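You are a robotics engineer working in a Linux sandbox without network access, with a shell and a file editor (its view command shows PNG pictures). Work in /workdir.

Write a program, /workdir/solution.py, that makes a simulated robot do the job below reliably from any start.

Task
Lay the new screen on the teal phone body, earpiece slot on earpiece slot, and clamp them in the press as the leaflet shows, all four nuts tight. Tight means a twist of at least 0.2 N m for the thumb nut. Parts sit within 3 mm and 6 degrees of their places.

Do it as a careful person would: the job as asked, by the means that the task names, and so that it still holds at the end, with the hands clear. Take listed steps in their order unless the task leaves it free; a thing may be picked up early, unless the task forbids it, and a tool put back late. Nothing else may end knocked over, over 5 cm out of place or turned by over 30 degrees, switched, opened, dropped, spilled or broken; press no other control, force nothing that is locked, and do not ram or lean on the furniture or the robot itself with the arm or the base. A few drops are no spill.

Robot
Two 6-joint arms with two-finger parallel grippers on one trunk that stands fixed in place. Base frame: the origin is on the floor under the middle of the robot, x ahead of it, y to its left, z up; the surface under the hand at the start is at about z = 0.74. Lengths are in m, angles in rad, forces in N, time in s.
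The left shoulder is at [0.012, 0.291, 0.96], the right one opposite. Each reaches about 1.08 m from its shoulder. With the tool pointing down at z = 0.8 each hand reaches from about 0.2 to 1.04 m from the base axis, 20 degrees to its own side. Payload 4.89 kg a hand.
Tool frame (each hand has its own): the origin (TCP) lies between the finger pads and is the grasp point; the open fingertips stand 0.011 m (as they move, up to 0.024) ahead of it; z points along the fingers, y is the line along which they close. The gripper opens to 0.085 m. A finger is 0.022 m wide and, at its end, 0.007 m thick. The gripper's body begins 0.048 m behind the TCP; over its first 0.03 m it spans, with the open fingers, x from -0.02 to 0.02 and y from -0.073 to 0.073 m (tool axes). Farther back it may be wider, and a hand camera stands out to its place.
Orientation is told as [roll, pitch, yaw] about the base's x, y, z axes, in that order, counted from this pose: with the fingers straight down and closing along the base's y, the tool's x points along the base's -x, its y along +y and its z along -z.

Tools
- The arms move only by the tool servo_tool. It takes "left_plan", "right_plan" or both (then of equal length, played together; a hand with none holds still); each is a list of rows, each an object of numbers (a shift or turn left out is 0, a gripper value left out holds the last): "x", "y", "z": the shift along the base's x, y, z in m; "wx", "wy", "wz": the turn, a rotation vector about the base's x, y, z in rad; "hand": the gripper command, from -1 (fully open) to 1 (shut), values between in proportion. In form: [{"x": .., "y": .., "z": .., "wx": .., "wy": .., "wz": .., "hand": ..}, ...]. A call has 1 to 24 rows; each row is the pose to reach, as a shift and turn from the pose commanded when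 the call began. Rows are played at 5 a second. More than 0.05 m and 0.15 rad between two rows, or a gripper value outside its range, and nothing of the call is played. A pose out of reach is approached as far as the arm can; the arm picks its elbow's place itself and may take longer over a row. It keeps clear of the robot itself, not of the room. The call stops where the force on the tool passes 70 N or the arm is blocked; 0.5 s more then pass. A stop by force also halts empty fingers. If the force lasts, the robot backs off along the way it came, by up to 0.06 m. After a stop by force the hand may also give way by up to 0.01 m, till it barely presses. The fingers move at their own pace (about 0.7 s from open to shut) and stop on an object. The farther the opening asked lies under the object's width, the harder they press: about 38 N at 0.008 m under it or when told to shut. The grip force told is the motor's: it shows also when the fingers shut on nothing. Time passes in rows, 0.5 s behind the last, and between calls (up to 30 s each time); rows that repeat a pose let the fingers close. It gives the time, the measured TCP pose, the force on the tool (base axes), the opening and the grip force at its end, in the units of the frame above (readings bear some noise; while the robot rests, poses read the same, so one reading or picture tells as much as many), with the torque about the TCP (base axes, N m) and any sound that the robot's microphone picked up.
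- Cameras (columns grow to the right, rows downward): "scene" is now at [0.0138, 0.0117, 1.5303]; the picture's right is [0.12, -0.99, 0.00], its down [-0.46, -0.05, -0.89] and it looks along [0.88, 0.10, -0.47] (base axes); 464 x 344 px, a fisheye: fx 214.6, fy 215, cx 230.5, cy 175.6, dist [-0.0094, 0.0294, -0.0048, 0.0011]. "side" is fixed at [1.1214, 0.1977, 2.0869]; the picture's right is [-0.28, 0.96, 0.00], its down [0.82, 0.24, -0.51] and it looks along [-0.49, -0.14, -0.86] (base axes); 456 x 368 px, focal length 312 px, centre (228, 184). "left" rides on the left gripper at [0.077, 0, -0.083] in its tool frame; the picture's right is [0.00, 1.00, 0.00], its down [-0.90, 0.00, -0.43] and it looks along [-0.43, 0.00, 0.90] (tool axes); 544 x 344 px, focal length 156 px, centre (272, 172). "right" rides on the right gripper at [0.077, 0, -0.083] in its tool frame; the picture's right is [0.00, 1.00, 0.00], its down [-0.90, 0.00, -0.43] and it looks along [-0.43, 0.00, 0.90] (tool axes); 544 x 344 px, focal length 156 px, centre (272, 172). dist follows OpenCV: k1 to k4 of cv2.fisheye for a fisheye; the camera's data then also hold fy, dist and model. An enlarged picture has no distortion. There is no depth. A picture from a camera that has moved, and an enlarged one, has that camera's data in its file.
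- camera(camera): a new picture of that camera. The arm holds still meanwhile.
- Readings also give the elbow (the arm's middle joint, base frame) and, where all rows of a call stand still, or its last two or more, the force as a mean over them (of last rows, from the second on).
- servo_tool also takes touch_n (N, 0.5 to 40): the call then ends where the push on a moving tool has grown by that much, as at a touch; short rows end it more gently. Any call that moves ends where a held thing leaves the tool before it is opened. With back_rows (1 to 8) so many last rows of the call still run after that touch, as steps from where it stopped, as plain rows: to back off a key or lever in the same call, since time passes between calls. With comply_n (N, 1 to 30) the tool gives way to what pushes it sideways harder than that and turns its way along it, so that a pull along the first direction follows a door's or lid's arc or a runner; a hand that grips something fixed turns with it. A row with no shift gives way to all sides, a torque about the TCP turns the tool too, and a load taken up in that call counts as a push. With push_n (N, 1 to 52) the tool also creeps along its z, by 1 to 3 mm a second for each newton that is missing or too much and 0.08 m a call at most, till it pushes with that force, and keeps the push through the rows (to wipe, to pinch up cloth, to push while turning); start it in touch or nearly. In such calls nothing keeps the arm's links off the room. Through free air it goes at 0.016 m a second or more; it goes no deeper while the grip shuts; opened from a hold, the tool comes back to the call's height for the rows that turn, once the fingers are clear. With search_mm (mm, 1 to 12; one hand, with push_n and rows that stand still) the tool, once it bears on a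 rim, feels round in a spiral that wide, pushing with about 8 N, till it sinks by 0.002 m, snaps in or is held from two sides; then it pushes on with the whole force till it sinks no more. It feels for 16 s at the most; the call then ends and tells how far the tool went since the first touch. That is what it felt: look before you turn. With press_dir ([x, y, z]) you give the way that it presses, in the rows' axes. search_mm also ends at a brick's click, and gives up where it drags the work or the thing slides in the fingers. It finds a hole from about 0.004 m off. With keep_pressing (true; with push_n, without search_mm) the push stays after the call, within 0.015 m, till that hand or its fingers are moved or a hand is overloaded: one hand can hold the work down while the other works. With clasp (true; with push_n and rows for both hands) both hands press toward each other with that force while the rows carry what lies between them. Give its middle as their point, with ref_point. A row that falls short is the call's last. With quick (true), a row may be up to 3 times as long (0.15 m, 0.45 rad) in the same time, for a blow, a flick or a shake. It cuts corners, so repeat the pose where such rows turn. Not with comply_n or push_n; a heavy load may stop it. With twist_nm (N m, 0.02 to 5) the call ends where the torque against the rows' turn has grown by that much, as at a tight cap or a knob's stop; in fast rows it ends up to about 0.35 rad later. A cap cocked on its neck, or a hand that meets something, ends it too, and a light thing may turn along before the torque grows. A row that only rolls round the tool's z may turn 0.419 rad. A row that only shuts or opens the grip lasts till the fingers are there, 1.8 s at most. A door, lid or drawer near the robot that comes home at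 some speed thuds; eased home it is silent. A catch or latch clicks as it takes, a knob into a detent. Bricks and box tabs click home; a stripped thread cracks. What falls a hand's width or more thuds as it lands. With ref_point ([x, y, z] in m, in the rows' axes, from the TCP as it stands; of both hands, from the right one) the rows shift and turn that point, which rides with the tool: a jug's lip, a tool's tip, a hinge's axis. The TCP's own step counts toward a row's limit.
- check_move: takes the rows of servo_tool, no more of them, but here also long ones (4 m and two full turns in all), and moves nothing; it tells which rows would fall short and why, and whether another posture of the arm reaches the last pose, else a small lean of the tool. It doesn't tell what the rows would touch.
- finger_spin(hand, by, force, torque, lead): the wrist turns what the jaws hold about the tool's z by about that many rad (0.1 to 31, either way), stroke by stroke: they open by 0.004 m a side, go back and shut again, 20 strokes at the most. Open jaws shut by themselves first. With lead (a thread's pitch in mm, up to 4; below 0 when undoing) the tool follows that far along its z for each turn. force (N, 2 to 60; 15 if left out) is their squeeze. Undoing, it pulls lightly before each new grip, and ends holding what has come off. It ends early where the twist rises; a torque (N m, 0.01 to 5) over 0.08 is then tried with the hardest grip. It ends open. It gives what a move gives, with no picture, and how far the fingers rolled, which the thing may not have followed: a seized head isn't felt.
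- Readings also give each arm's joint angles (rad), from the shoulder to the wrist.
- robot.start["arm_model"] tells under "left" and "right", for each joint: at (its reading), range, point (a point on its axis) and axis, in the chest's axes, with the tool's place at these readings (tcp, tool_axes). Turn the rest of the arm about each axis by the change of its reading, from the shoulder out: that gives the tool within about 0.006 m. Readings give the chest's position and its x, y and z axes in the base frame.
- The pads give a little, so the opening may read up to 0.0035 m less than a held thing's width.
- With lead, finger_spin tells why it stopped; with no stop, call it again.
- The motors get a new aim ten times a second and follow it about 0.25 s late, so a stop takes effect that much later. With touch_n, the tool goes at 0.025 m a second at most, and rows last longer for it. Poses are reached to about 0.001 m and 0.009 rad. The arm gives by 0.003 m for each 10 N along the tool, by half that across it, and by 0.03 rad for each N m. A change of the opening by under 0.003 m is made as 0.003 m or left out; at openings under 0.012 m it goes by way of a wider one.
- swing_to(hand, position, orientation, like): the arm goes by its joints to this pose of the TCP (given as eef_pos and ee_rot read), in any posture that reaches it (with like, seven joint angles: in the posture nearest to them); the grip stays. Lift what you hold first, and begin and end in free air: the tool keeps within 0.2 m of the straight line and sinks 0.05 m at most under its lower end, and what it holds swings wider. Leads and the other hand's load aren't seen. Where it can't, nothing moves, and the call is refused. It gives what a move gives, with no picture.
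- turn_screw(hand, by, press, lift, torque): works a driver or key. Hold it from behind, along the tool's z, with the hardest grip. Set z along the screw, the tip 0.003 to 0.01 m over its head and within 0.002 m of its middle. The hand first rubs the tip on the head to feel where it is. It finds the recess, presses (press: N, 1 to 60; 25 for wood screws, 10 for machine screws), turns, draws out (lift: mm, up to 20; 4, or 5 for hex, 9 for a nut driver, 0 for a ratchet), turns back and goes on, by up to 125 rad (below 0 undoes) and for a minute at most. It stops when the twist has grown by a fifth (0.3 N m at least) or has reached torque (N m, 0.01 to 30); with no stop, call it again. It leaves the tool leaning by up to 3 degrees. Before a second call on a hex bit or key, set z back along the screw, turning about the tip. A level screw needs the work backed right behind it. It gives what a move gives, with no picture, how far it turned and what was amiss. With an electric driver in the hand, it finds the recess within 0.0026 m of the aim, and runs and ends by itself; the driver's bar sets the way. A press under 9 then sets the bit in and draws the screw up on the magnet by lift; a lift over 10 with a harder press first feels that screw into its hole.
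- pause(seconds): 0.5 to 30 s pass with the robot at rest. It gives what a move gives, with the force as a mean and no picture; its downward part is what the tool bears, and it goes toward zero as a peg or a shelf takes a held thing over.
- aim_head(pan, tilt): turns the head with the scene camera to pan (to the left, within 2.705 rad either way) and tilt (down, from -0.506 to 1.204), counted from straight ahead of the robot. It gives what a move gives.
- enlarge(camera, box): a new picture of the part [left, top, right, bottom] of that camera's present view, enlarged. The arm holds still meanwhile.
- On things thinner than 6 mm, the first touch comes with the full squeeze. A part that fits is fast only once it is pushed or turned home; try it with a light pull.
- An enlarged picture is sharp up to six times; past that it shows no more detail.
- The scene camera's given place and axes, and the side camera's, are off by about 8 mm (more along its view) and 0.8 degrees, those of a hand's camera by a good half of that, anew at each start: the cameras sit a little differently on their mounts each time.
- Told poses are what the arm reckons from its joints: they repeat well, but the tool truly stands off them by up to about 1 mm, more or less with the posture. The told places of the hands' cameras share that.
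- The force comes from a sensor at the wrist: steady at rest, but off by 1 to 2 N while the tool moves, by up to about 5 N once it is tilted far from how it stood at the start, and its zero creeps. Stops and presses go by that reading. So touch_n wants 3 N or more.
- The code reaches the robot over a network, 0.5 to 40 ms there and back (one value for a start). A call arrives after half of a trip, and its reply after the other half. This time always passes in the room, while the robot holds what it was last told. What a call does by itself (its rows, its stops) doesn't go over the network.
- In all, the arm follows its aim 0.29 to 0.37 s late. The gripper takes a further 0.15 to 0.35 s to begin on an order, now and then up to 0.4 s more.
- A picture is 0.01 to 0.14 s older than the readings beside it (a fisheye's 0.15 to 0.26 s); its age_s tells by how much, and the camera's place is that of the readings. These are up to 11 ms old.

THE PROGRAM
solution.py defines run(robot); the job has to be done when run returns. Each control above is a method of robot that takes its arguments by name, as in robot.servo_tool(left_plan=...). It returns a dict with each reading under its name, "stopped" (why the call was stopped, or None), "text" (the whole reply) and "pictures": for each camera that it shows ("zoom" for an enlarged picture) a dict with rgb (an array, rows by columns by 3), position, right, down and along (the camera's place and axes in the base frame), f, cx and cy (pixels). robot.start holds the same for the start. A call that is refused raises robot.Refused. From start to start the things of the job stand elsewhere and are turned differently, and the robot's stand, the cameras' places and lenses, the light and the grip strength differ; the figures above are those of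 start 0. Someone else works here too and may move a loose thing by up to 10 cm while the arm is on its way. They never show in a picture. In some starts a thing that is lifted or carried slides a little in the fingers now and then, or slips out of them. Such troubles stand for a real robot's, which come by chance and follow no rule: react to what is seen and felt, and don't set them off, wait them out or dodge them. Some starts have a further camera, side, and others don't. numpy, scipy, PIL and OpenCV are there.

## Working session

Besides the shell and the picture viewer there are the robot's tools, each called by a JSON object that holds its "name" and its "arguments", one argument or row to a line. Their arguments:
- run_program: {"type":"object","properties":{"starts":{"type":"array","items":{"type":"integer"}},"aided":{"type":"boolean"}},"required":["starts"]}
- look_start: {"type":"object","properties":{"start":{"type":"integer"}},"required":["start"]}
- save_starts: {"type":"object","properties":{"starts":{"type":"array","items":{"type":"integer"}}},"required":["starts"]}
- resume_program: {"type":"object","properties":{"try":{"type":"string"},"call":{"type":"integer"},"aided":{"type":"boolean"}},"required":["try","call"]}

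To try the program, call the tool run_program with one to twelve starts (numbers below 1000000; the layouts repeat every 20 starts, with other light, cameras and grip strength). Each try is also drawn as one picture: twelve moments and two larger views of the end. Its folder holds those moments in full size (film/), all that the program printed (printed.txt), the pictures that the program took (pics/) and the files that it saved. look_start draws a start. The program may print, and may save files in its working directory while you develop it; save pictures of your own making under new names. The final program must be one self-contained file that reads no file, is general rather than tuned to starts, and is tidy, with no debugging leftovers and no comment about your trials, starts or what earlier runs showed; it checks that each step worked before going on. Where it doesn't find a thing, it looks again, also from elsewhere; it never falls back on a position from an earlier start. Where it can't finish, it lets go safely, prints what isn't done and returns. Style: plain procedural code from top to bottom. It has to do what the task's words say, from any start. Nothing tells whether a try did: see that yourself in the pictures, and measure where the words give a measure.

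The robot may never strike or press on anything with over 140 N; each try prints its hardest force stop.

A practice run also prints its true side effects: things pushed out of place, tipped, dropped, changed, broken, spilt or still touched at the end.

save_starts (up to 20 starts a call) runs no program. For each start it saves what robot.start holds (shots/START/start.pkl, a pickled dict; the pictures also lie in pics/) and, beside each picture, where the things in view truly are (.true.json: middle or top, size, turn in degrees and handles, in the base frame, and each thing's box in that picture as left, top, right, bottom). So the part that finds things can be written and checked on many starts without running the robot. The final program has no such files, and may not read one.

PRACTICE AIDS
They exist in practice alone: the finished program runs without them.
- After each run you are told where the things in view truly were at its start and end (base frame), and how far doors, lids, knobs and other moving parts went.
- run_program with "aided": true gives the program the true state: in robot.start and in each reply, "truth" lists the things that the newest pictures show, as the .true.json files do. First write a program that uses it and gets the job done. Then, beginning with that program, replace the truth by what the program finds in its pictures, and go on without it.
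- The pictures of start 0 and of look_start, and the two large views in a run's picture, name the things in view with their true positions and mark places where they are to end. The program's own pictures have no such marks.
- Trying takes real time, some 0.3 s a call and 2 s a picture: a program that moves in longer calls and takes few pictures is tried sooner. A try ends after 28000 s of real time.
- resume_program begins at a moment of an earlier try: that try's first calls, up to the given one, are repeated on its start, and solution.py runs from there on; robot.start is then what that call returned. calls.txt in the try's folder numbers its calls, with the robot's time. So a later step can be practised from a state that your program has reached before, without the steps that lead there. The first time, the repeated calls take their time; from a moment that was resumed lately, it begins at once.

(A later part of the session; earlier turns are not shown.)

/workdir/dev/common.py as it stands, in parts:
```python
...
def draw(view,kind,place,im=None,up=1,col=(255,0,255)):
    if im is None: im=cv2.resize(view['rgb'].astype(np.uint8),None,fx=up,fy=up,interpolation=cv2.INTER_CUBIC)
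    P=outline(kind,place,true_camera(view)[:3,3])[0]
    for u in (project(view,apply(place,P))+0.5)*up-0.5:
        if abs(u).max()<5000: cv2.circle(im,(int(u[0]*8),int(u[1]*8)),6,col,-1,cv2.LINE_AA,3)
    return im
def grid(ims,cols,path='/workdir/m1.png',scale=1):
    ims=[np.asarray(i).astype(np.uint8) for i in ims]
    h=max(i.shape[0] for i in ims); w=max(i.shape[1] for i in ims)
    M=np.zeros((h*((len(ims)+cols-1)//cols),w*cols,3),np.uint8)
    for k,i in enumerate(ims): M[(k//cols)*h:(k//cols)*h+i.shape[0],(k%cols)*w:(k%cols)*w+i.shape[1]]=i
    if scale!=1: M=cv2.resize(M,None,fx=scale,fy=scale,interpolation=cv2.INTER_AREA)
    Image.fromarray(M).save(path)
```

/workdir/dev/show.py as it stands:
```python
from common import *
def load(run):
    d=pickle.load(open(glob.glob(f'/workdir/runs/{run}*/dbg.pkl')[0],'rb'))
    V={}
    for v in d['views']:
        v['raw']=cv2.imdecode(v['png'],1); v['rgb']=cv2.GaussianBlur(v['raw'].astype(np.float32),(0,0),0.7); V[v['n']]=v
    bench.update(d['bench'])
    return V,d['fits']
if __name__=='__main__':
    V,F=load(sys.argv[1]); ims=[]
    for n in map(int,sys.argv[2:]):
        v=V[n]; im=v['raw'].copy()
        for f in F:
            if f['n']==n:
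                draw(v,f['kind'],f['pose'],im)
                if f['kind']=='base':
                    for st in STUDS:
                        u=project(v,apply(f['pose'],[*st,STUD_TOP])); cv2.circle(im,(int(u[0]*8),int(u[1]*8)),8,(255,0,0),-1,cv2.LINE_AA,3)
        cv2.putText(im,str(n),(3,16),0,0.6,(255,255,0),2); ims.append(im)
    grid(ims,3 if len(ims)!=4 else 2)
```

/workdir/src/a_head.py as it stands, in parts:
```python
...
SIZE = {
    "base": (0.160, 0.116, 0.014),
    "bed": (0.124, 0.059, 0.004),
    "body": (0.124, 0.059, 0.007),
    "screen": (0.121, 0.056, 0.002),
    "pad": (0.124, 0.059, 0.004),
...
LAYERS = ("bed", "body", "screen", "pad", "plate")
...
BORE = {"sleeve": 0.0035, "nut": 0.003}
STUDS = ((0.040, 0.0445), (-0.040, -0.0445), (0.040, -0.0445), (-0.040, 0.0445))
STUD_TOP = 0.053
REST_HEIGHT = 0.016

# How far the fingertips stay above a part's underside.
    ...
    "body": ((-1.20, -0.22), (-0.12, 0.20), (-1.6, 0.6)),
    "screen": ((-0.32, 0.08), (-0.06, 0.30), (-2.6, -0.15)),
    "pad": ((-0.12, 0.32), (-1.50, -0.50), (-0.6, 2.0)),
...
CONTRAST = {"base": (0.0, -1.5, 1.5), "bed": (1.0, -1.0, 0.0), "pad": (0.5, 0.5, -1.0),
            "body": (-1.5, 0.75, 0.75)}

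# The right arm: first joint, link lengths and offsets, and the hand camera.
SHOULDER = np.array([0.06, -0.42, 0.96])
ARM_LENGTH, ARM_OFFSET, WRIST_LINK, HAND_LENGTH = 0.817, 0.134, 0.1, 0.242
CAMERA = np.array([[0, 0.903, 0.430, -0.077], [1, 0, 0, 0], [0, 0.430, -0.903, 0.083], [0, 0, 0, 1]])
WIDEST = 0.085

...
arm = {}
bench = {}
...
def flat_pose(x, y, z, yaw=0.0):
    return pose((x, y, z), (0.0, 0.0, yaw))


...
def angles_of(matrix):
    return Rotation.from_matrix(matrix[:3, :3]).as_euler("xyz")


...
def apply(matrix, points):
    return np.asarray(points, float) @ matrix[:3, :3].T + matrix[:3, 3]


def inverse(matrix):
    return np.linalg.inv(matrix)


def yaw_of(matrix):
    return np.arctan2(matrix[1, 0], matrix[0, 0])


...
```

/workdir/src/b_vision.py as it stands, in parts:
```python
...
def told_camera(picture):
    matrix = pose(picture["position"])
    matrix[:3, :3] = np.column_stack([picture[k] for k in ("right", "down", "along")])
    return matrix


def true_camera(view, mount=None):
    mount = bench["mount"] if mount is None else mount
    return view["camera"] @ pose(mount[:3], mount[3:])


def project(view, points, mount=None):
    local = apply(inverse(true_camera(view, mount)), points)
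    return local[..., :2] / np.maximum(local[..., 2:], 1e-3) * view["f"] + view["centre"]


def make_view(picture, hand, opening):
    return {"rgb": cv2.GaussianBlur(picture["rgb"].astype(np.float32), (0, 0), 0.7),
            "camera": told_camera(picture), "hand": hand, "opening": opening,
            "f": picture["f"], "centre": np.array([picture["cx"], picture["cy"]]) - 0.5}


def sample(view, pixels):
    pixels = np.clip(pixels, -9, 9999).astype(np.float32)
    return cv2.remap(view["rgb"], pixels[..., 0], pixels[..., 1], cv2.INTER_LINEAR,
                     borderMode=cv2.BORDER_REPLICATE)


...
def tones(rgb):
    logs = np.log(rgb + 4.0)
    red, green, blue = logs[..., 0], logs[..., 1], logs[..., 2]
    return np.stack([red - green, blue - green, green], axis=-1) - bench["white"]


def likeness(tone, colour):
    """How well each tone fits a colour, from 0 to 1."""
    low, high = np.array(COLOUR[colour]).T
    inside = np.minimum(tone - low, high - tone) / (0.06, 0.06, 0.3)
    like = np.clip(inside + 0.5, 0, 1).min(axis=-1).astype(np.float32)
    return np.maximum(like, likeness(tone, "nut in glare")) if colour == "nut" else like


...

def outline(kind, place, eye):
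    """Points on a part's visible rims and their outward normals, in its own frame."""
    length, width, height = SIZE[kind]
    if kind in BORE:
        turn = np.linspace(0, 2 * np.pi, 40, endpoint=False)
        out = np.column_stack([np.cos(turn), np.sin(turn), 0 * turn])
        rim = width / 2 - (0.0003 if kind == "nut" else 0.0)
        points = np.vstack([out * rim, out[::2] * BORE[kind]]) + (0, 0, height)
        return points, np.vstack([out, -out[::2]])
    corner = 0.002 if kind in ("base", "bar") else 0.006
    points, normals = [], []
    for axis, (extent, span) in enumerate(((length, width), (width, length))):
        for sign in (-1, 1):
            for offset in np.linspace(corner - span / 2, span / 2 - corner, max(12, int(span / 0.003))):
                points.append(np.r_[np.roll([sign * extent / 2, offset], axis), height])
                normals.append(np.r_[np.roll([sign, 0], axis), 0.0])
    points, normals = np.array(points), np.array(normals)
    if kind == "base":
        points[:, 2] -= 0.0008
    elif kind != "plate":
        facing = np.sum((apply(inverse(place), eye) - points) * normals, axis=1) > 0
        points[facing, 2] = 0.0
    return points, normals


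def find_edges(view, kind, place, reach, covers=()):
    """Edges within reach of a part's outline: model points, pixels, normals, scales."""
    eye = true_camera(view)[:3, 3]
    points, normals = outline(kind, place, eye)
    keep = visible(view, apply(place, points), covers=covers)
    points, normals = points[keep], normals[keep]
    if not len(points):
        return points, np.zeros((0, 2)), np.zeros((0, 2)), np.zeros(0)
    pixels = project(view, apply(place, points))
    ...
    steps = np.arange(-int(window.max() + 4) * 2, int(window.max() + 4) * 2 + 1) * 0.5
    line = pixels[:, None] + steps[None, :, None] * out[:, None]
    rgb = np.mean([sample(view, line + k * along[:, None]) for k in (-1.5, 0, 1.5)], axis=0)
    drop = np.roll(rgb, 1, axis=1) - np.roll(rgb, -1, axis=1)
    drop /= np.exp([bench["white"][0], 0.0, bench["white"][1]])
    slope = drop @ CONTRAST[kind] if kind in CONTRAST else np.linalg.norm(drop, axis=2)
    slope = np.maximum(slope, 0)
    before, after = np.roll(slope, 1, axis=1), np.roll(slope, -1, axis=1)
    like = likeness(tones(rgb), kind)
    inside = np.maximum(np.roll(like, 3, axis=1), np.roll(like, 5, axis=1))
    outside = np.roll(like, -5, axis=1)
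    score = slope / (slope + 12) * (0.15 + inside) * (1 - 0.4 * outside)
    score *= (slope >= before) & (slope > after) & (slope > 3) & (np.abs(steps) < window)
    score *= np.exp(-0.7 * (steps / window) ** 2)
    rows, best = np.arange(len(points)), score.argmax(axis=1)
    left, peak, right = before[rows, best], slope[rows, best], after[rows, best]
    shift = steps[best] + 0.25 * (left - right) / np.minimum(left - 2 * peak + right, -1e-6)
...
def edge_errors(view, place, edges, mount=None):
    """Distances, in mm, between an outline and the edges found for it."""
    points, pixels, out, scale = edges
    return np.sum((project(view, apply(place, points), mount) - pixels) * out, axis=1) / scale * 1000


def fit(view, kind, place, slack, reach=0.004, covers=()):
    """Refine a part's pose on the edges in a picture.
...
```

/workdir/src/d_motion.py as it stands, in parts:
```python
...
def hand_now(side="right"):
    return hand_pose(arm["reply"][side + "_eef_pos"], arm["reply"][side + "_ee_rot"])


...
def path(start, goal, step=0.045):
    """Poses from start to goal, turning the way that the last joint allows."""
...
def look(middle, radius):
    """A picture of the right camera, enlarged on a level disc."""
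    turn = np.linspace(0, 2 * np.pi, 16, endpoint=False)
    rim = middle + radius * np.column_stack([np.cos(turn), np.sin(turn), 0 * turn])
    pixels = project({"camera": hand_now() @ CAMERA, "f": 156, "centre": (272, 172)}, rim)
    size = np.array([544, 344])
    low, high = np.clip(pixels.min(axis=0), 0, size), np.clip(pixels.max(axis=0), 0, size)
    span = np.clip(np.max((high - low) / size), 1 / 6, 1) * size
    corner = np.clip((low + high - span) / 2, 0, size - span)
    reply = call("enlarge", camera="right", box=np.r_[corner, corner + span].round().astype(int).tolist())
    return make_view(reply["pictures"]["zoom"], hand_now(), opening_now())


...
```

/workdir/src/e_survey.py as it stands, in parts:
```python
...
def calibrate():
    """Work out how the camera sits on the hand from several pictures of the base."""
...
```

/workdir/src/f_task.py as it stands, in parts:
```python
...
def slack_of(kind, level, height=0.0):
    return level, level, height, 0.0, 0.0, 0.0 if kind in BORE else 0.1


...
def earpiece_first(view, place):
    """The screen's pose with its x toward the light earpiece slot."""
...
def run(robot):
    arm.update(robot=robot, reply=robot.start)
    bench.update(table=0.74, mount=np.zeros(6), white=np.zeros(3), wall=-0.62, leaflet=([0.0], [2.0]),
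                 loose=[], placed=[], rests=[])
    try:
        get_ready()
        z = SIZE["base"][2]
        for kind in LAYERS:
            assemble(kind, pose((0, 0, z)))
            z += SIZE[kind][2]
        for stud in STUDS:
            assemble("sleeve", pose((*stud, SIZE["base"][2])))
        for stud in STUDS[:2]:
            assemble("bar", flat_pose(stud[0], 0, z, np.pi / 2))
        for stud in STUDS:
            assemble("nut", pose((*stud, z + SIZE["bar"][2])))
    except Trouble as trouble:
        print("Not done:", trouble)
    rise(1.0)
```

View /workdir/m1.png

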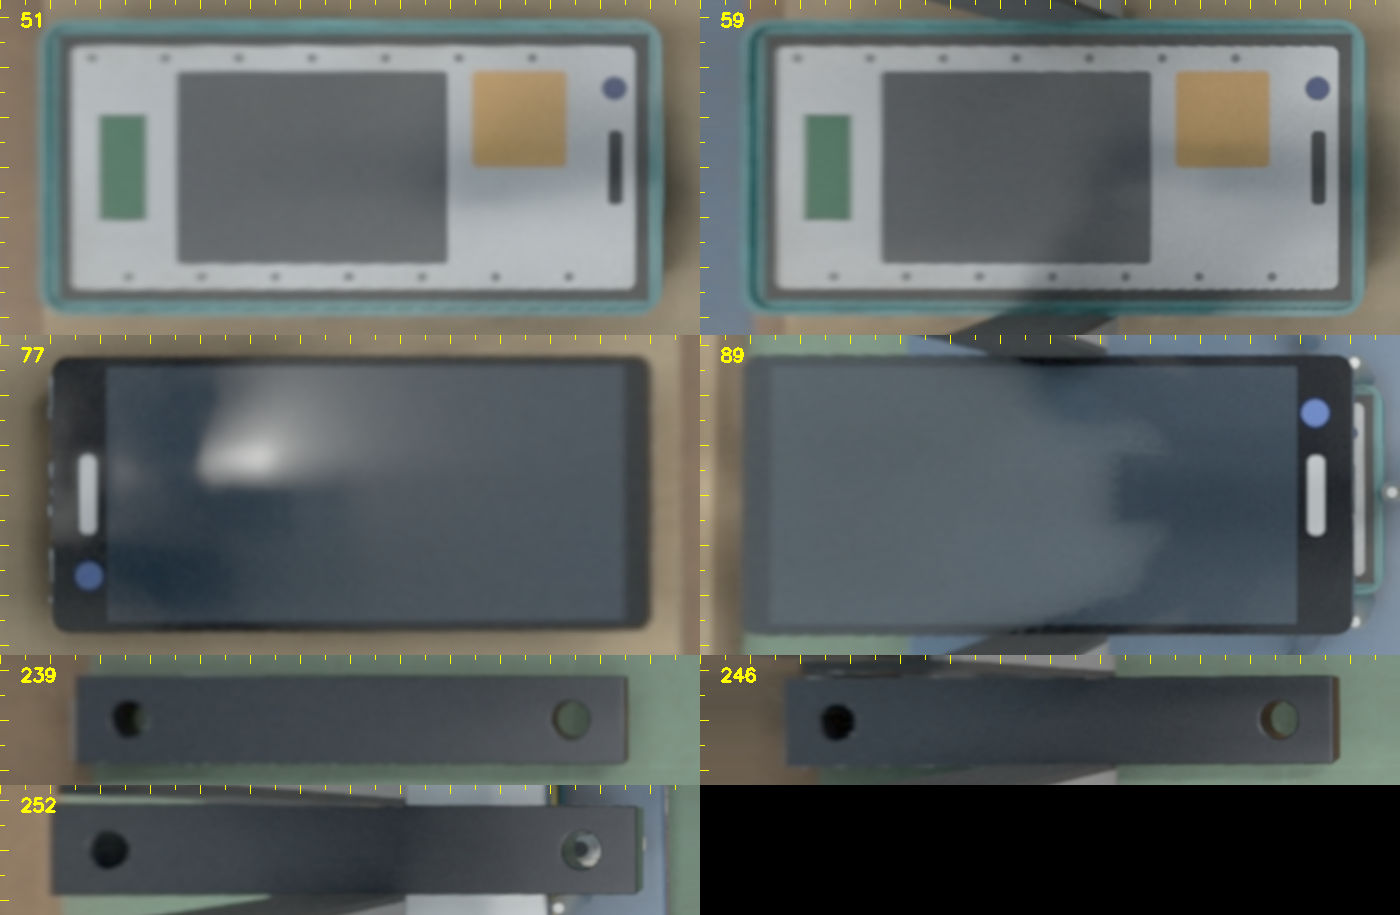

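```bash
cd /workdir; python3 - <<'E'
p='src/b_vision.py'; s=open(p).read()
old=s[s.index('def outline'):s.index('def find_edges')]
new='''def circle(x, radius, z, count):
    """Points on a circle and their outward normals; a negative radius makes it a hole."""
    turn = np.linspace(0, 2 * np.pi, count, endpoint=False)
    out = np.column_stack([np.cos(turn), np.sin(turn), 0 * turn])
    return np.hstack([out * radius + (x, 0, z), out])


def rectangle(x, length, width, z, corner, sign=1):
    """Points on a rectangle's sides and their normals; sign -1 makes it a hole."""
    rim = []
    for axis, (extent, span) in enumerate(((length, width), (width, length))):
        for side in (-1, 1):
            for offset in np.linspace(corner - span / 2, span / 2 - corner, max(12, int(span / 0.003))):
                if span > 2 * corner:
                    rim.append(np.r_[np.roll([side * extent / 2, offset], axis) + (x, 0), z,
                                     np.roll([side * sign, 0], axis), 0])
    return np.array(rim)


def outline(kind, place, eye):
    """Points on the edges by which a part is told, and their normals, in its own frame."""
    length, width, height = SIZE[kind]
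    eye = apply(inverse(place), eye)
    if kind == "body":
        rim = np.vstack([rectangle(0, 0.1128, 0.0488, height, 0.002),
                         rectangle(-0.0081, 0.054, 0.0384, height, 0.002, -1)])
        return rim[:, :3], rim[:, 3:]
    if kind in BORE:
        rim = circle(0, width / 2 - (0.0003 if kind == "nut" else 0.0), height, 40)
    else:
        rim = rectangle(0, length, width, height, 0.006 if kind in LAYERS else 0.002)
    facing = np.sum((eye - rim[:, :3]) * rim[:, 3:], axis=1) / np.linalg.norm(eye - rim[:, :3], axis=1)
    if kind in BORE:
        rim = np.vstack([rim, rim[facing > 0.25] - (0, 0, height, 0, 0, 0), circle(0, -BORE[kind], height, 20)])
    elif kind == "bar":
        rim = np.vstack([rim[facing < 0.03]] + [circle(x, -0.0037, height, 20) for x in (-0.0445, 0.0445)])
    elif kind != "plate":
        rim[:, 2] = np.where(facing > 0, 0.0, height - (0.0008 if kind == "base" else 0.0))
    if kind == "screen":
        rim = np.vstack([rim, rectangle(SLOT, 0.0036, 0.0165, height, 0.003, -1)])
    return rim[:, :3], rim[:, 3:]


'''
s=s.replace(old,new)
s=s.replace('like = likeness(tones(rgb), kind)','like = likeness(tones(rgb), "plate" if kind == "body" else kind)')
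open(p,'w').write(s)
p='src/a_head.py'; s=open(p).read()
s=s.replace('"body": (-1.5, 0.75, 0.75)}','"body": (0.6, 0.6, 0.6), "screen": (-0.6, -0.6, -0.6)}')
s=s.replace('STUD_TOP = 0.053\n','STUD_TOP = 0.053\nSLOT = 0.0532\n')
s=s.replace('(-2.6, -0.15)','(-3.5, -0.15)')
open(p,'w').write(s)
E
cd dev; cat > t_refit.py <<'E'
from show import *
V,F=load(sys.argv[1]); ims=[]
kinds=sys.argv[2].split(',')
for f in F:
    if f['kind'] in kinds and f['n']>25 and f['q']>0:
        v=V[f['n']]; g=f['guess']; k=f['kind']
        if k=='screen':
            e=earpiece_first(v,f['pose'])
            if e[:2,0]@g[:2,0]<0: g=g@flat_pose(0,0,0,np.pi)
        p,q=fit(v,k,g,f['slack'],f['reach'],f['covers'])
        h=inverse(v['hand'])@p
        print(f['n'],k,f"q {f['q']:.2f}->{q:.2f}",'in hand' if k!='base' else '',((h if k!='base' else p)[:3,3]*1000).round(2),np.degrees(angles_of(h if k!='base' else p)).round(1),'w',v['opening'])
E
python3 t_refit.py 009 base,bed,body,screen,pad,plate,bar,sleeve,nut | awk '$2=="base" || $0!~/w 0.07|w 0.068|w 0.024[5]|w 0.0236|w 0.030|w 0.034|w 0.0295/'
```

```text
38 bed q 1.00->1.00 in hand [  0.45   0.27 -18.93] [0.4 0.1 0.2] w 0.0592
44 base q 0.95->0.95  [ 661.03 -185.52  740.27] [ 0.   0.  91.1] w 0.0527
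59 body q 0.99->1.00 in hand [ -0.76   0.06 -19.83] [   0.3    0.1 -179.8] w 0.0589
66 body q 0.93->1.00 in hand [  0.78  -0.46 -19.81] [   0.3    0.5 -179.7] w 0.0589
67 base q 0.95->0.95  [ 661.15 -185.9   740.27] [ 0.   0.  91.2] w 0.0589
84 screen q 0.74->0.67 in hand [  1.05   0.75 -18.83] [  -0.2    0.1 -179.8] w 0.0555
89 screen q 0.99->0.99 in hand [  2.18  -0.41 -19.89] [ -0.2  -0.1 180. ] w 0.0555
90 base q 0.95->0.95  [ 661.14 -185.69  740.27] [ 0.   0.  91.1] w 0.0555
95 screen q 0.91->0.84 in hand [  1.92   0.15 -83.08] [   0.     0.2 -180. ] w 0.0679
104 pad q 1.00->1.00 in hand [ -0.57  -0.74 -19.13] [   0.2   -0.2 -179.8] w 0.0592
111 pad q 1.00->1.00 in hand [ -1.75  -0.03 -19.08] [   0.2   -0.9 -179.9] w 0.0592
112 base q 0.94->0.94  [ 661.17 -185.37  740.27] [ 0.   0.  91.1] w 0.0592
131 plate q 0.66->0.66 in hand [  7.93  -0.6  -20.68] [   0.     0.4 -179.8] w 0.0589
135 plate q 0.97->0.97 in hand [  6.32   0.75 -21.83] [   0.     0.1 -179.8] w 0.0589
136 base q 0.94->0.94  [ 660.94 -185.24  740.27] [ 0.   0.  91.1] w 0.0589
154 sleeve q 0.65->0.68 in hand [  0.17  -0.77 -35.93] [-0.1 -0.1 14.8] w 0.0152
160 sleeve q 0.77->0.83 in hand [  1.05  -0.83 -37.91] [-0.1  0.8 14.8] w 0.0149
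161 base q 0.97->0.67  [ 662.9  -185.61  740.27] [ 0.   0.  91.2] w 0.0149
178 sleeve q 0.71->0.71 in hand [  0.44  -1.   -35.83] [-0.2 -0.3  0.3] w 0.0155
184 sleeve q 0.76->0.82 in hand [  2.19  -0.68 -38.86] [-0.2  1.4  0.3] w 0.0155
185 base q 0.96->0.96  [ 661.21 -185.78  740.27] [ 0.   0.  91.1] w 0.0155
202 sleeve q 0.64->0.66 in hand [  0.    -0.67 -35.73] [ 0.1  0.2 -0.2] w 0.0155
206 sleeve q 0.73->0.77 in hand [  1.64  -0.44 -37.66] [ 0.1 -0.2 -0.2] w 0.0155
207 base q 0.99->0.99  [ 661.4  -185.66  740.27] [ 0.   0.  91.1] w 0.0155
223 sleeve q 0.84->0.81 in hand [  0.09  -0.35 -35.63] [  0.2  -0.2 -29.9] w 0.0161
229 sleeve q 0.73->0.79 in hand [  1.56  -0.61 -37.04] [  0.2  -0.6 -29.9] w 0.0161
230 base q 0.52->0.56  [ 664.25 -186.62  740.27] [ 0.   0.  89.7] w 0.0161
237 sleeve q 0.33->0.28 in hand [  3.29  -3.02 -94.36] [  0.3   0.2 -29.5] w 0.0239
246 bar q 0.98->0.98 in hand [  0.75  -0.58 -26.23] [ -0.2   0.2 179.6] w 0.018
252 bar q 0.94->0.88 in hand [ -1.01  -0.64 -30.28] [  -0.2   -1.9 -180. ] w 0.018
253 base q 0.97->0.95  [ 662.81 -185.85  740.27] [ 0.   0.  91.2] w 0.018
294 bar q 0.98->0.93 in hand [  1.26  -0.75 -25.34] [ -0.3  -0.  179.7] w 0.018
300 bar q 0.98->0.95 in hand [  0.27  -0.48 -28.17] [  -0.3   -2.1 -179.9] w 0.018
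301 base q 0.84->0.83  [ 662.71 -185.4   740.27] [ 0.   0.  91.1] w 0.018
315 nut q 0.89->0.72 in hand [ -0.59  -0.69 -26.63] [  0.1   0.2 -15.2] w 0.0257
322 base q 0.83->0.74  [ 662.66 -185.55  740.27] [ 0.   0.  91.2] w 0.0245
336 nut q 0.91->0.76 in hand [  0.44  -0.78 -26.83] [-0.2 -0.1  0.2] w 0.0257
342 nut q 0.98->0.80 in hand [  6.32  -0.62 -29.88] [ -0.2 -12.3   0.3] w 0.0257
343 base q 1.00->1.00  [ 661.25 -185.83  740.27] [ 0.   0.  91.1] w 0.0257
363 nut q 0.88->0.68 in hand [  1.    -0.4  -27.13] [  0.3  -0.  -14.9] w 0.0239
370 base q 0.91->0.91  [ 661.49 -185.68  740.27] [ 0.   0.  91.1] w 0.0201
387 nut q 0.93->0.76 in hand [  0.32  -0.86 -26.53] [-0.2 -0.2 -0.3] w 0.026
394 base q 0.51->0.55  [ 662.81 -185.5   740.27] [ 0.   0.  91.2] w 0.0205
```

```bash
cd /workdir/dev; python3 - <<'E'
from show import *
V,F=load('009')
for n in (3,5,10,12,14,16,18,20,38,44,59,66,67,84,89,90,104,111,112,131,135,136,154,160,178,184,246,252):
    v=V[n]; d=inverse(v['hand'])@v['camera']@inverse(CAMERA); c=inverse(v['hand'])@v['camera']
    print(n,(c[:3,3]*1000).round(2),(angles_of(d)*1000).round(1), np.degrees(yaw_of(v['hand'])).round())
print(V[66]['camera'])
E
python3 - <<'E'
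import sys; sys.path.insert(0,'/workdir/dev')
from show import *
V,F=load('009'); ims=[]
for n in (131,84,184,342):
    f=[f for f in F if f['n']==n][0]; v=V[n]; g=f['guess']
    if n==84: g=g@flat_pose(0,0,0,np.pi*(earpiece_first(v,f['pose'])[:2,0]@g[:2,0]<0))
    p,q=fit(v,f['kind'],g,f['slack'],f['reach'],f['covers']); ims.append(draw(v,f['kind'],p,cv2.resize(v['raw'],None,fx=1.4,fy=1.4),up=1.4))
grid(ims,2)
E
```

```text
3 [-77.4   -0.63  83.1 ] [0.3 0.5 0.2] 0.0
5 [-77.07  -0.79  82.55] [-0.6 -1.3  0.5] -0.0
10 [-77.09  -0.65  82.58] [-2.5 -0.4  0.1] 0.0
12 [-77.61   0.28  82.93] [-0.6  0.5  0.3] 63.0
14 [-77.27   0.4   82.84] [ 0.7 -0.4  1. ] 126.0
16 [-77.25  -0.6   82.57] [-0.7 -0.2  1.4] -0.0
18 [-76.28   0.21  83.05] [ 0.7 -2.3  0.5] -131.0
20 [-76.38  -0.46  82.86] [-1.2 -1.5 -1. ] -69.0
38 [-77.59   0.01  82.66] [1.1 0.8 1. ] 88.0
44 [-77.65   0.24  83.14] [ 1.2  1.1 -0.2] 91.0
59 [-77.39   0.01  82.75] [0.8 1.  1. ] 88.0
66 [-76.25  -0.59  82.93] [ 0.2 -1.2  1.9] -89.0
67 [-76.25  -0.49  82.93] [ 0.3 -1.2  1.7] -89.0
84 [-77.22   0.56  82.65] [-0.8  0.4  0.2] 88.0
89 [-76.35  -0.31  82.69] [-0.9 -1.5 -0.1] -89.0
90 [-76.45  -0.31  82.59] [-0.9 -1.6 -0. ] -89.0
104 [-76.75  -0.29  82.63] [-1.1 -2.3  0.6] -90.0
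111 [-77.24   0.42  83.05] [0.1 1.6 0.8] 91.0
112 [-77.24   0.42  83.05] [0.1 1.6 0.8] 91.0
131 [-75.98  -0.32  82.97] [ 0.  -0.8  1.2] -90.0
135 [-77.6    0.76  83.  ] [ 0.1  0.3 -0.1] 91.0
136 [-77.6    0.76  83.  ] [ 0.1  0.1 -0.5] 91.0
154 [-77.24  -0.6   82.75] [-2.1 -1.4  2. ] -15.0
160 [-77.46  -0.69  82.94] [-1.3 -0.4  0.6] 16.0
178 [-77.01  -0.63  83.02] [-0.5  0.8  0.1] -0.0
184 [-77.23  -0.63  82.86] [-0.9 -0.4  0.3] 1.0
246 [-76.05  -0.36  82.87] [ 0.9 -1.7 -0.5] -91.0
252 [-77.45  -0.58  82.81] [-1.4  0.1  0.5] -0.0
[[ 0.9998  0.0156  0.0154  0.6577]
 [ 0.0206 -0.9043 -0.4263 -0.1088]
 [ 0.0072  0.4265 -0.9044  0.9043]
 [ 0.      0.      0.      1.    ]]
```

View /workdir/m1.png

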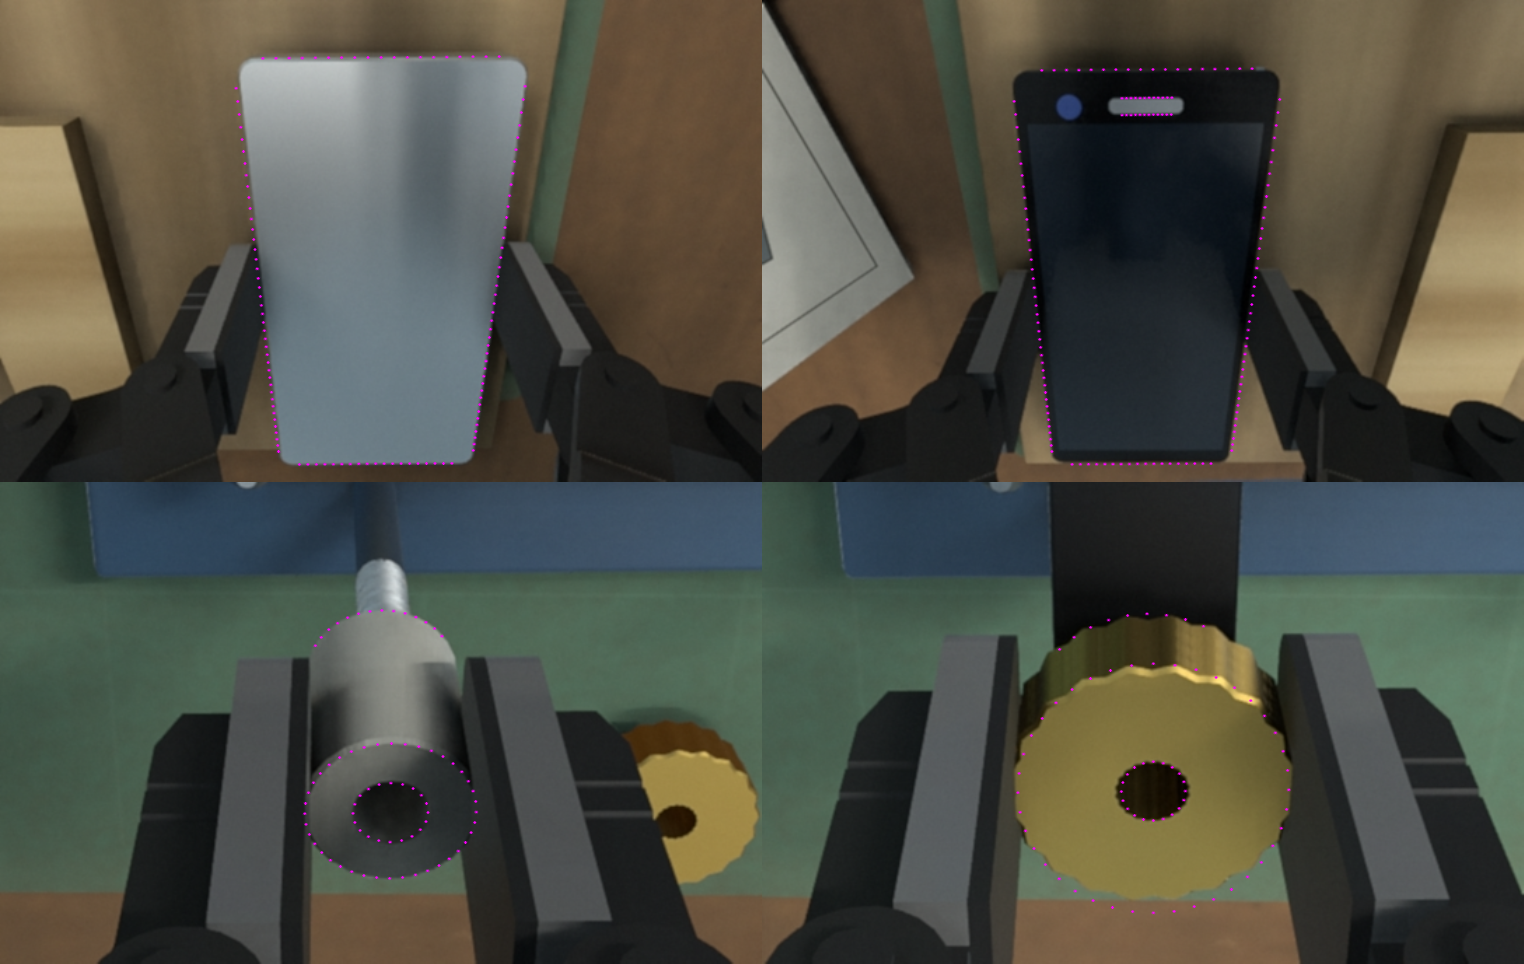

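```bash
cd /workdir; python3 - <<'E'
p='src/b_vision.py'; s=open(p).read()
s=s.replace('''"camera": told_camera(picture), "hand": hand''','''"camera": hand @ arm["camera"], "hand": hand''')
old=s[s.index('    if kind in BORE:\n        rim = np.vstack([rim, rim[facing'):s.index('    if kind == "screen":\n        rim')]
new='''    if kind in BORE:
        foot = rim[facing > 0.3] - (0, 0, RIM_HEIGHT[kind], 0, 0, 0)
        rim = np.vstack([rim, foot, circle(0, -BORE[kind], height, 20)])
    elif kind == "bar":
        rim = np.vstack([rim[facing < 0.03]] + [circle(x, -0.0037, height, 20) for x in (-0.0445, 0.0445)])
    elif kind == "base":
        rim = rim[facing < 0.2] - (0, 0, 0.0008, 0, 0, 0)
    elif kind != "plate":
        rim[facing > 0, 2] = 0.0
'''
s=s.replace(old,new)
open(p,'w').write(s)
p='src/a_head.py'; s=open(p).read()
s=s.replace('STUDS = (','RIM_HEIGHT = {"sleeve": 0.023, "nut": 0.008}\nSTUDS = (')
s=s[:s.index('CAMERA = np')]+s[s.index('WIDEST = '):]
s=s.replace(', link lengths and offsets, and the hand camera.',', link lengths and offsets.')
open(p,'w').write(s)
p='src/d_motion.py'; s=open(p).read()
old=s[s.index('    pixels = project({"camera"'):s.index('    low, high = np.clip(pixels.min')]
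new='''    whole = arm["robot"].start["pictures"]["right"]
    pixels = project(make_view(whole, hand_now(), 0.0), rim)
    size = np.array(whole["rgb"].shape[1::-1])
'''
s=s.replace(old,new)
open(p,'w').write(s)
p='src/f_task.py'; s=open(p).read()
s=s.replace('''    bench.update(table=0.74''','''    arm["camera"] = inverse(hand_now()) @ told_camera(robot.start["pictures"]["right"])
    bench.update(table=0.74''')
open(p,'w').write(s)
p='dev/common.py'; s=open(p).read()
s=s.replace("NAME={","""CAMERA=np.array([[0,0.9027,0.4303,-0.077],[1,0,0,0],[0,0.4303,-0.9027,0.083],[0,0,0,1]]); arm['camera']=CAMERA
NAME={""",1)
open(p,'w').write(s)
E
cd dev; cat > t_model.py <<'E'
from show import *
V,F=load('009')
for v in V.values(): v['camera']=v['hand']@CAMERA
bench['mount']=np.zeros(6)
it=iter([V[n] for n in (10,12,14,16,18,20)])
travel=lambda *a:True; look=lambda *a:next(it); viewpoint=lambda *a:None
print(calibrate(),bench['mount'],bench['base'][:3,3])
for f in F:
    if f['kind']=='base' and f['n']>25:
        p,q=fit(V[f['n']],'base',bench['base'],f['slack'],0.002,f['covers']); print(f['n'],f'{q:.2f}',((inverse(bench['base'])@p)[:2,3]*1000).round(1),round(np.degrees(yaw_of(inverse(bench['base'])@p)),2),end=' | ')
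print()
for a,b in ((59,66),(84,89),(104,111),(131,135),(154,160),(178,184),(202,206),(223,229),(246,252),(294,300),(315,321),(336,342)):
    f=[f for f in F if f['n']==a][0]; k=f['kind']; g=f['pose']; v=V[a]
    if k=='screen': g=earpiece_first(v,g)
    if k in BORE: g=flat_pose(*g[:3,3],yaw_of(v['hand']))
    p,q=fit(v,k,g,slack_of(k,0.003),0.003)
    sl=(0.004,0.0005,0.004,0,0.1,0.01*(k not in BORE))
    r,q1=fit(v,k,p,sl,0.002); h0=inverse(v['hand'])@p; h1=inverse(v['hand'])@r
    r2,q2=fit(V[b],k,V[b]['hand']@h1,sl,0.004); h2=inverse(V[b]['hand'])@r2
    d=inverse(h1)@h2; e=inverse(h0)@h1
    P,N=outline(k,p,true_camera(v)[:3,3]); 
    sc=v['f']/np.linalg.norm(true_camera(v)[:3,3]-p[:3,3])
    mv_=np.linalg.norm(project(v,apply(v['hand']@h2,P))-project(v,apply(v['hand']@h1,P)),axis=1).max()/sc*1000
    print(k,f'{q:.2f} {q1:.2f} {q2:.2f}','held',(h0[:3,3]*1000).round(1),'bias',(e[:3,3]*1000).round(1),np.degrees(angles_of(e)[1]).round(1),'slide',(d[:3,3]*1000).round(1),np.degrees(angles_of(d)[1:]).round(1),f'moved {mv_:.2f}')
    if k in BORE:
        E=find_edges(v,k,p,0.001); er=-edge_errors(v,p,E); rad=np.hypot(*E[0][:,:2].T); top=E[0][:,2]>SIZE[k][2]-1e-4
        print('    outer',np.median(er[top&(rad>0.005)]).round(2),'bore',np.median(er[top&(rad<0.005)]).round(2),'foot',np.median(er[~top]).round(2))
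E
python3 t_model.py
```

```text
Traceback (most recent call last):
  File "/workdir/dev/t_model.py", line 7, in <module>
    print(calibrate(),bench['mount'],bench['base'][:3,3])
          ~~~~~~~~~^^
  File "<string>", line 719, in calibrate
  File "<string>", line 591, in travel
  File "<string>", line 586, in rise
  File "<string>", line 518, in hand_now
KeyError: 'reply'
```

```bash
cd /workdir/dev; sed -i 's/^travel=lambda.*/import common; common.travel=lambda *a:True; common.look=lambda *a:next(it); common.viewpoint=lambda *a:None/' t_model.py; python3 t_model.py
```

```text
True [-0.0058  0.0014  0.0019 -0.0015  0.0041  0.0042] [ 0.6614 -0.1847  0.7403]
44 0.94 [ 0.3 -0.1] 0.01 | 67 0.95 [-0.5  0.1] -0.09 | 90 0.95 [-0.4 -0.1] -0.01 | 112 0.93 [ 0.1 -0.3] -0.11 | 136 0.94 [ 0.1 -0.3] -0.01 | 161 0.97 [ 0.3 -0.2] 0.06 | 185 0.97 [-0.5 -0.1] -0.05 | 207 0.99 [-0.5 -0.3] -0.02 | 230 0.58 [-0.2  0. ] -0.11 | 253 1.00 [-0.3 -0.4] -0.03 | 301 0.82 [-0.4 -0.1] -0.11 | 322 0.83 [0.2 0.2] 0.03 | 343 0.97 [-0.5 -0.3] 0.03 | 370 0.91 [-0.3 -0.4] -0.03 | 394 0.35 [-0.  0.] 0.06 | 
body 1.00 1.00 1.00 held [  0.1  -0.3 -19.8] bias [-0.1 -0.  -0.1] 0.3 slide [ 0. -0.  0.] [-0. -0.] moved 0.08
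screen 0.86 0.90 0.99 held [  1.7  -0.5 -18.8] bias [-0.1 -0.2 -0.9] -0.4 slide [ 0.1  0.  -0. ] [ 0.1 -0.1] moved 0.24
pad 1.00 0.99 1.00 held [ -0.7  -0.6 -19.1] bias [ 0.1 -0.   0.3] -0.5 slide [ 0.2  0.1 -0.2] [-0.1 -0.1] moved 0.49
plate 0.64 0.99 0.97 held [  7.1  -0.6 -20.7] bias [-0.4 -0.5 -1.4] 0.3 slide [0.2 0.1 0.1] [-0.6  0.2] moved 0.58
sleeve 0.68 0.67 0.81 held [  0.5  -0.4 -35.9] bias [ 1.3  0.2 -1.9] -0.2 slide [ 0.2 -0.  -0.6] [1.5 0. ] moved 0.51
    outer -0.27 bore 0.07 foot -0.13
sleeve 0.70 0.68 0.87 held [  0.7  -0.5 -35.8] bias [ 1.2  0.2 -1.4] -0.5 slide [ 0.8  0.1 -1.7] [ 2.4 -0. ] moved 0.74
    outer -0.13 bore 0.12 foot -0.26
sleeve 0.69 0.71 0.79 held [  0.7  -0.3 -35.7] bias [ 1.1  0.1 -1.7] 0.5 slide [ 0.1 -0.  -0. ] [-0.9 -0. ] moved 0.37
    outer -0.18 bore -0.01 foot -0.12
sleeve 0.86 0.92 0.77 held [  1.2  -0.3 -35.6] bias [ 1.6  0.2 -2.8] 1.7 slide [-0.1 -0.   0.1] [-0.4 -0. ] moved 0.14
    outer -0.3 bore 0.01 foot -0.09
bar 0.96 0.96 0.89 held [ -0.1  -0.6 -26.2] bias [ 0.2 -0.3 -2.3] -2.2 slide [-0.  -0.  -1.6] [0.2 0. ] moved 1.13
bar 0.93 0.95 0.95 held [  0.7  -0.6 -25.3] bias [ 0.3 -0.3 -2.2] -2.4 slide [-0.2 -0.1 -0.5] [-0.2  0.1] moved 0.50
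nut 0.74 0.94 0.91 held [ -0.6  -0.4 -26.6] bias [-1.1 -0.1  1.7] -0.5 slide [-0.4  0.1  1.6] [ 0.8 -0. ] moved 1.04
    outer 0.08 bore -0.29 foot 0.16
nut 0.75 0.90 0.87 held [  0.9  -0.4 -26.8] bias [-0.8 -0.1  1.1] 0.0 slide [-0.4  0.   0.3] [ 0.7 -0. ] moved 0.10
    outer 0.07 bore -0.28 foot 0.18
```

```bash
cd /workdir/dev; python3 - <<'E'
from show import *
V,F=load('009')
for v in V.values(): v['camera']=v['hand']@CAMERA
bench['mount']=np.array([-0.0058,0.0014,0.0019,-0.0015,0.0041,0.0042])
ns=[n for n in V if 270<n<284]; print(ns)
ims=[V[n]['raw'] for n in ns[-4:][::2]]+[V[n]['raw'] for n in (16,5)]
B=flat_pose(0.6614,-0.1847,0.7403,np.radians(-88.9))
rows=[]
for n in (5,10,16,22,230,ns[0]):
    x,z=np.meshgrid(np.arange(-0.08,0.08,0.0003),np.arange(0.016,-0.002,-0.0003))
    rows.append(sample(V[n],project(V[n],apply(B,np.stack([x,0*x-0.058,z],-1)))))
ims.append(np.vstack(rows))
v=V[ns[-2]]; x,y=np.meshgrid(np.arange(-0.1,0.1,0.0004),np.arange(0.07,-0.07,-0.0004))
ims.append(sample(v,project(v,apply(flat_pose(0.697,0.025,0.756,np.radians(-92)),np.stack([x,y,0*x],-1)))))
grid(ims,3)
E
```

```text
[274, 276, 278, 280, 282]
```

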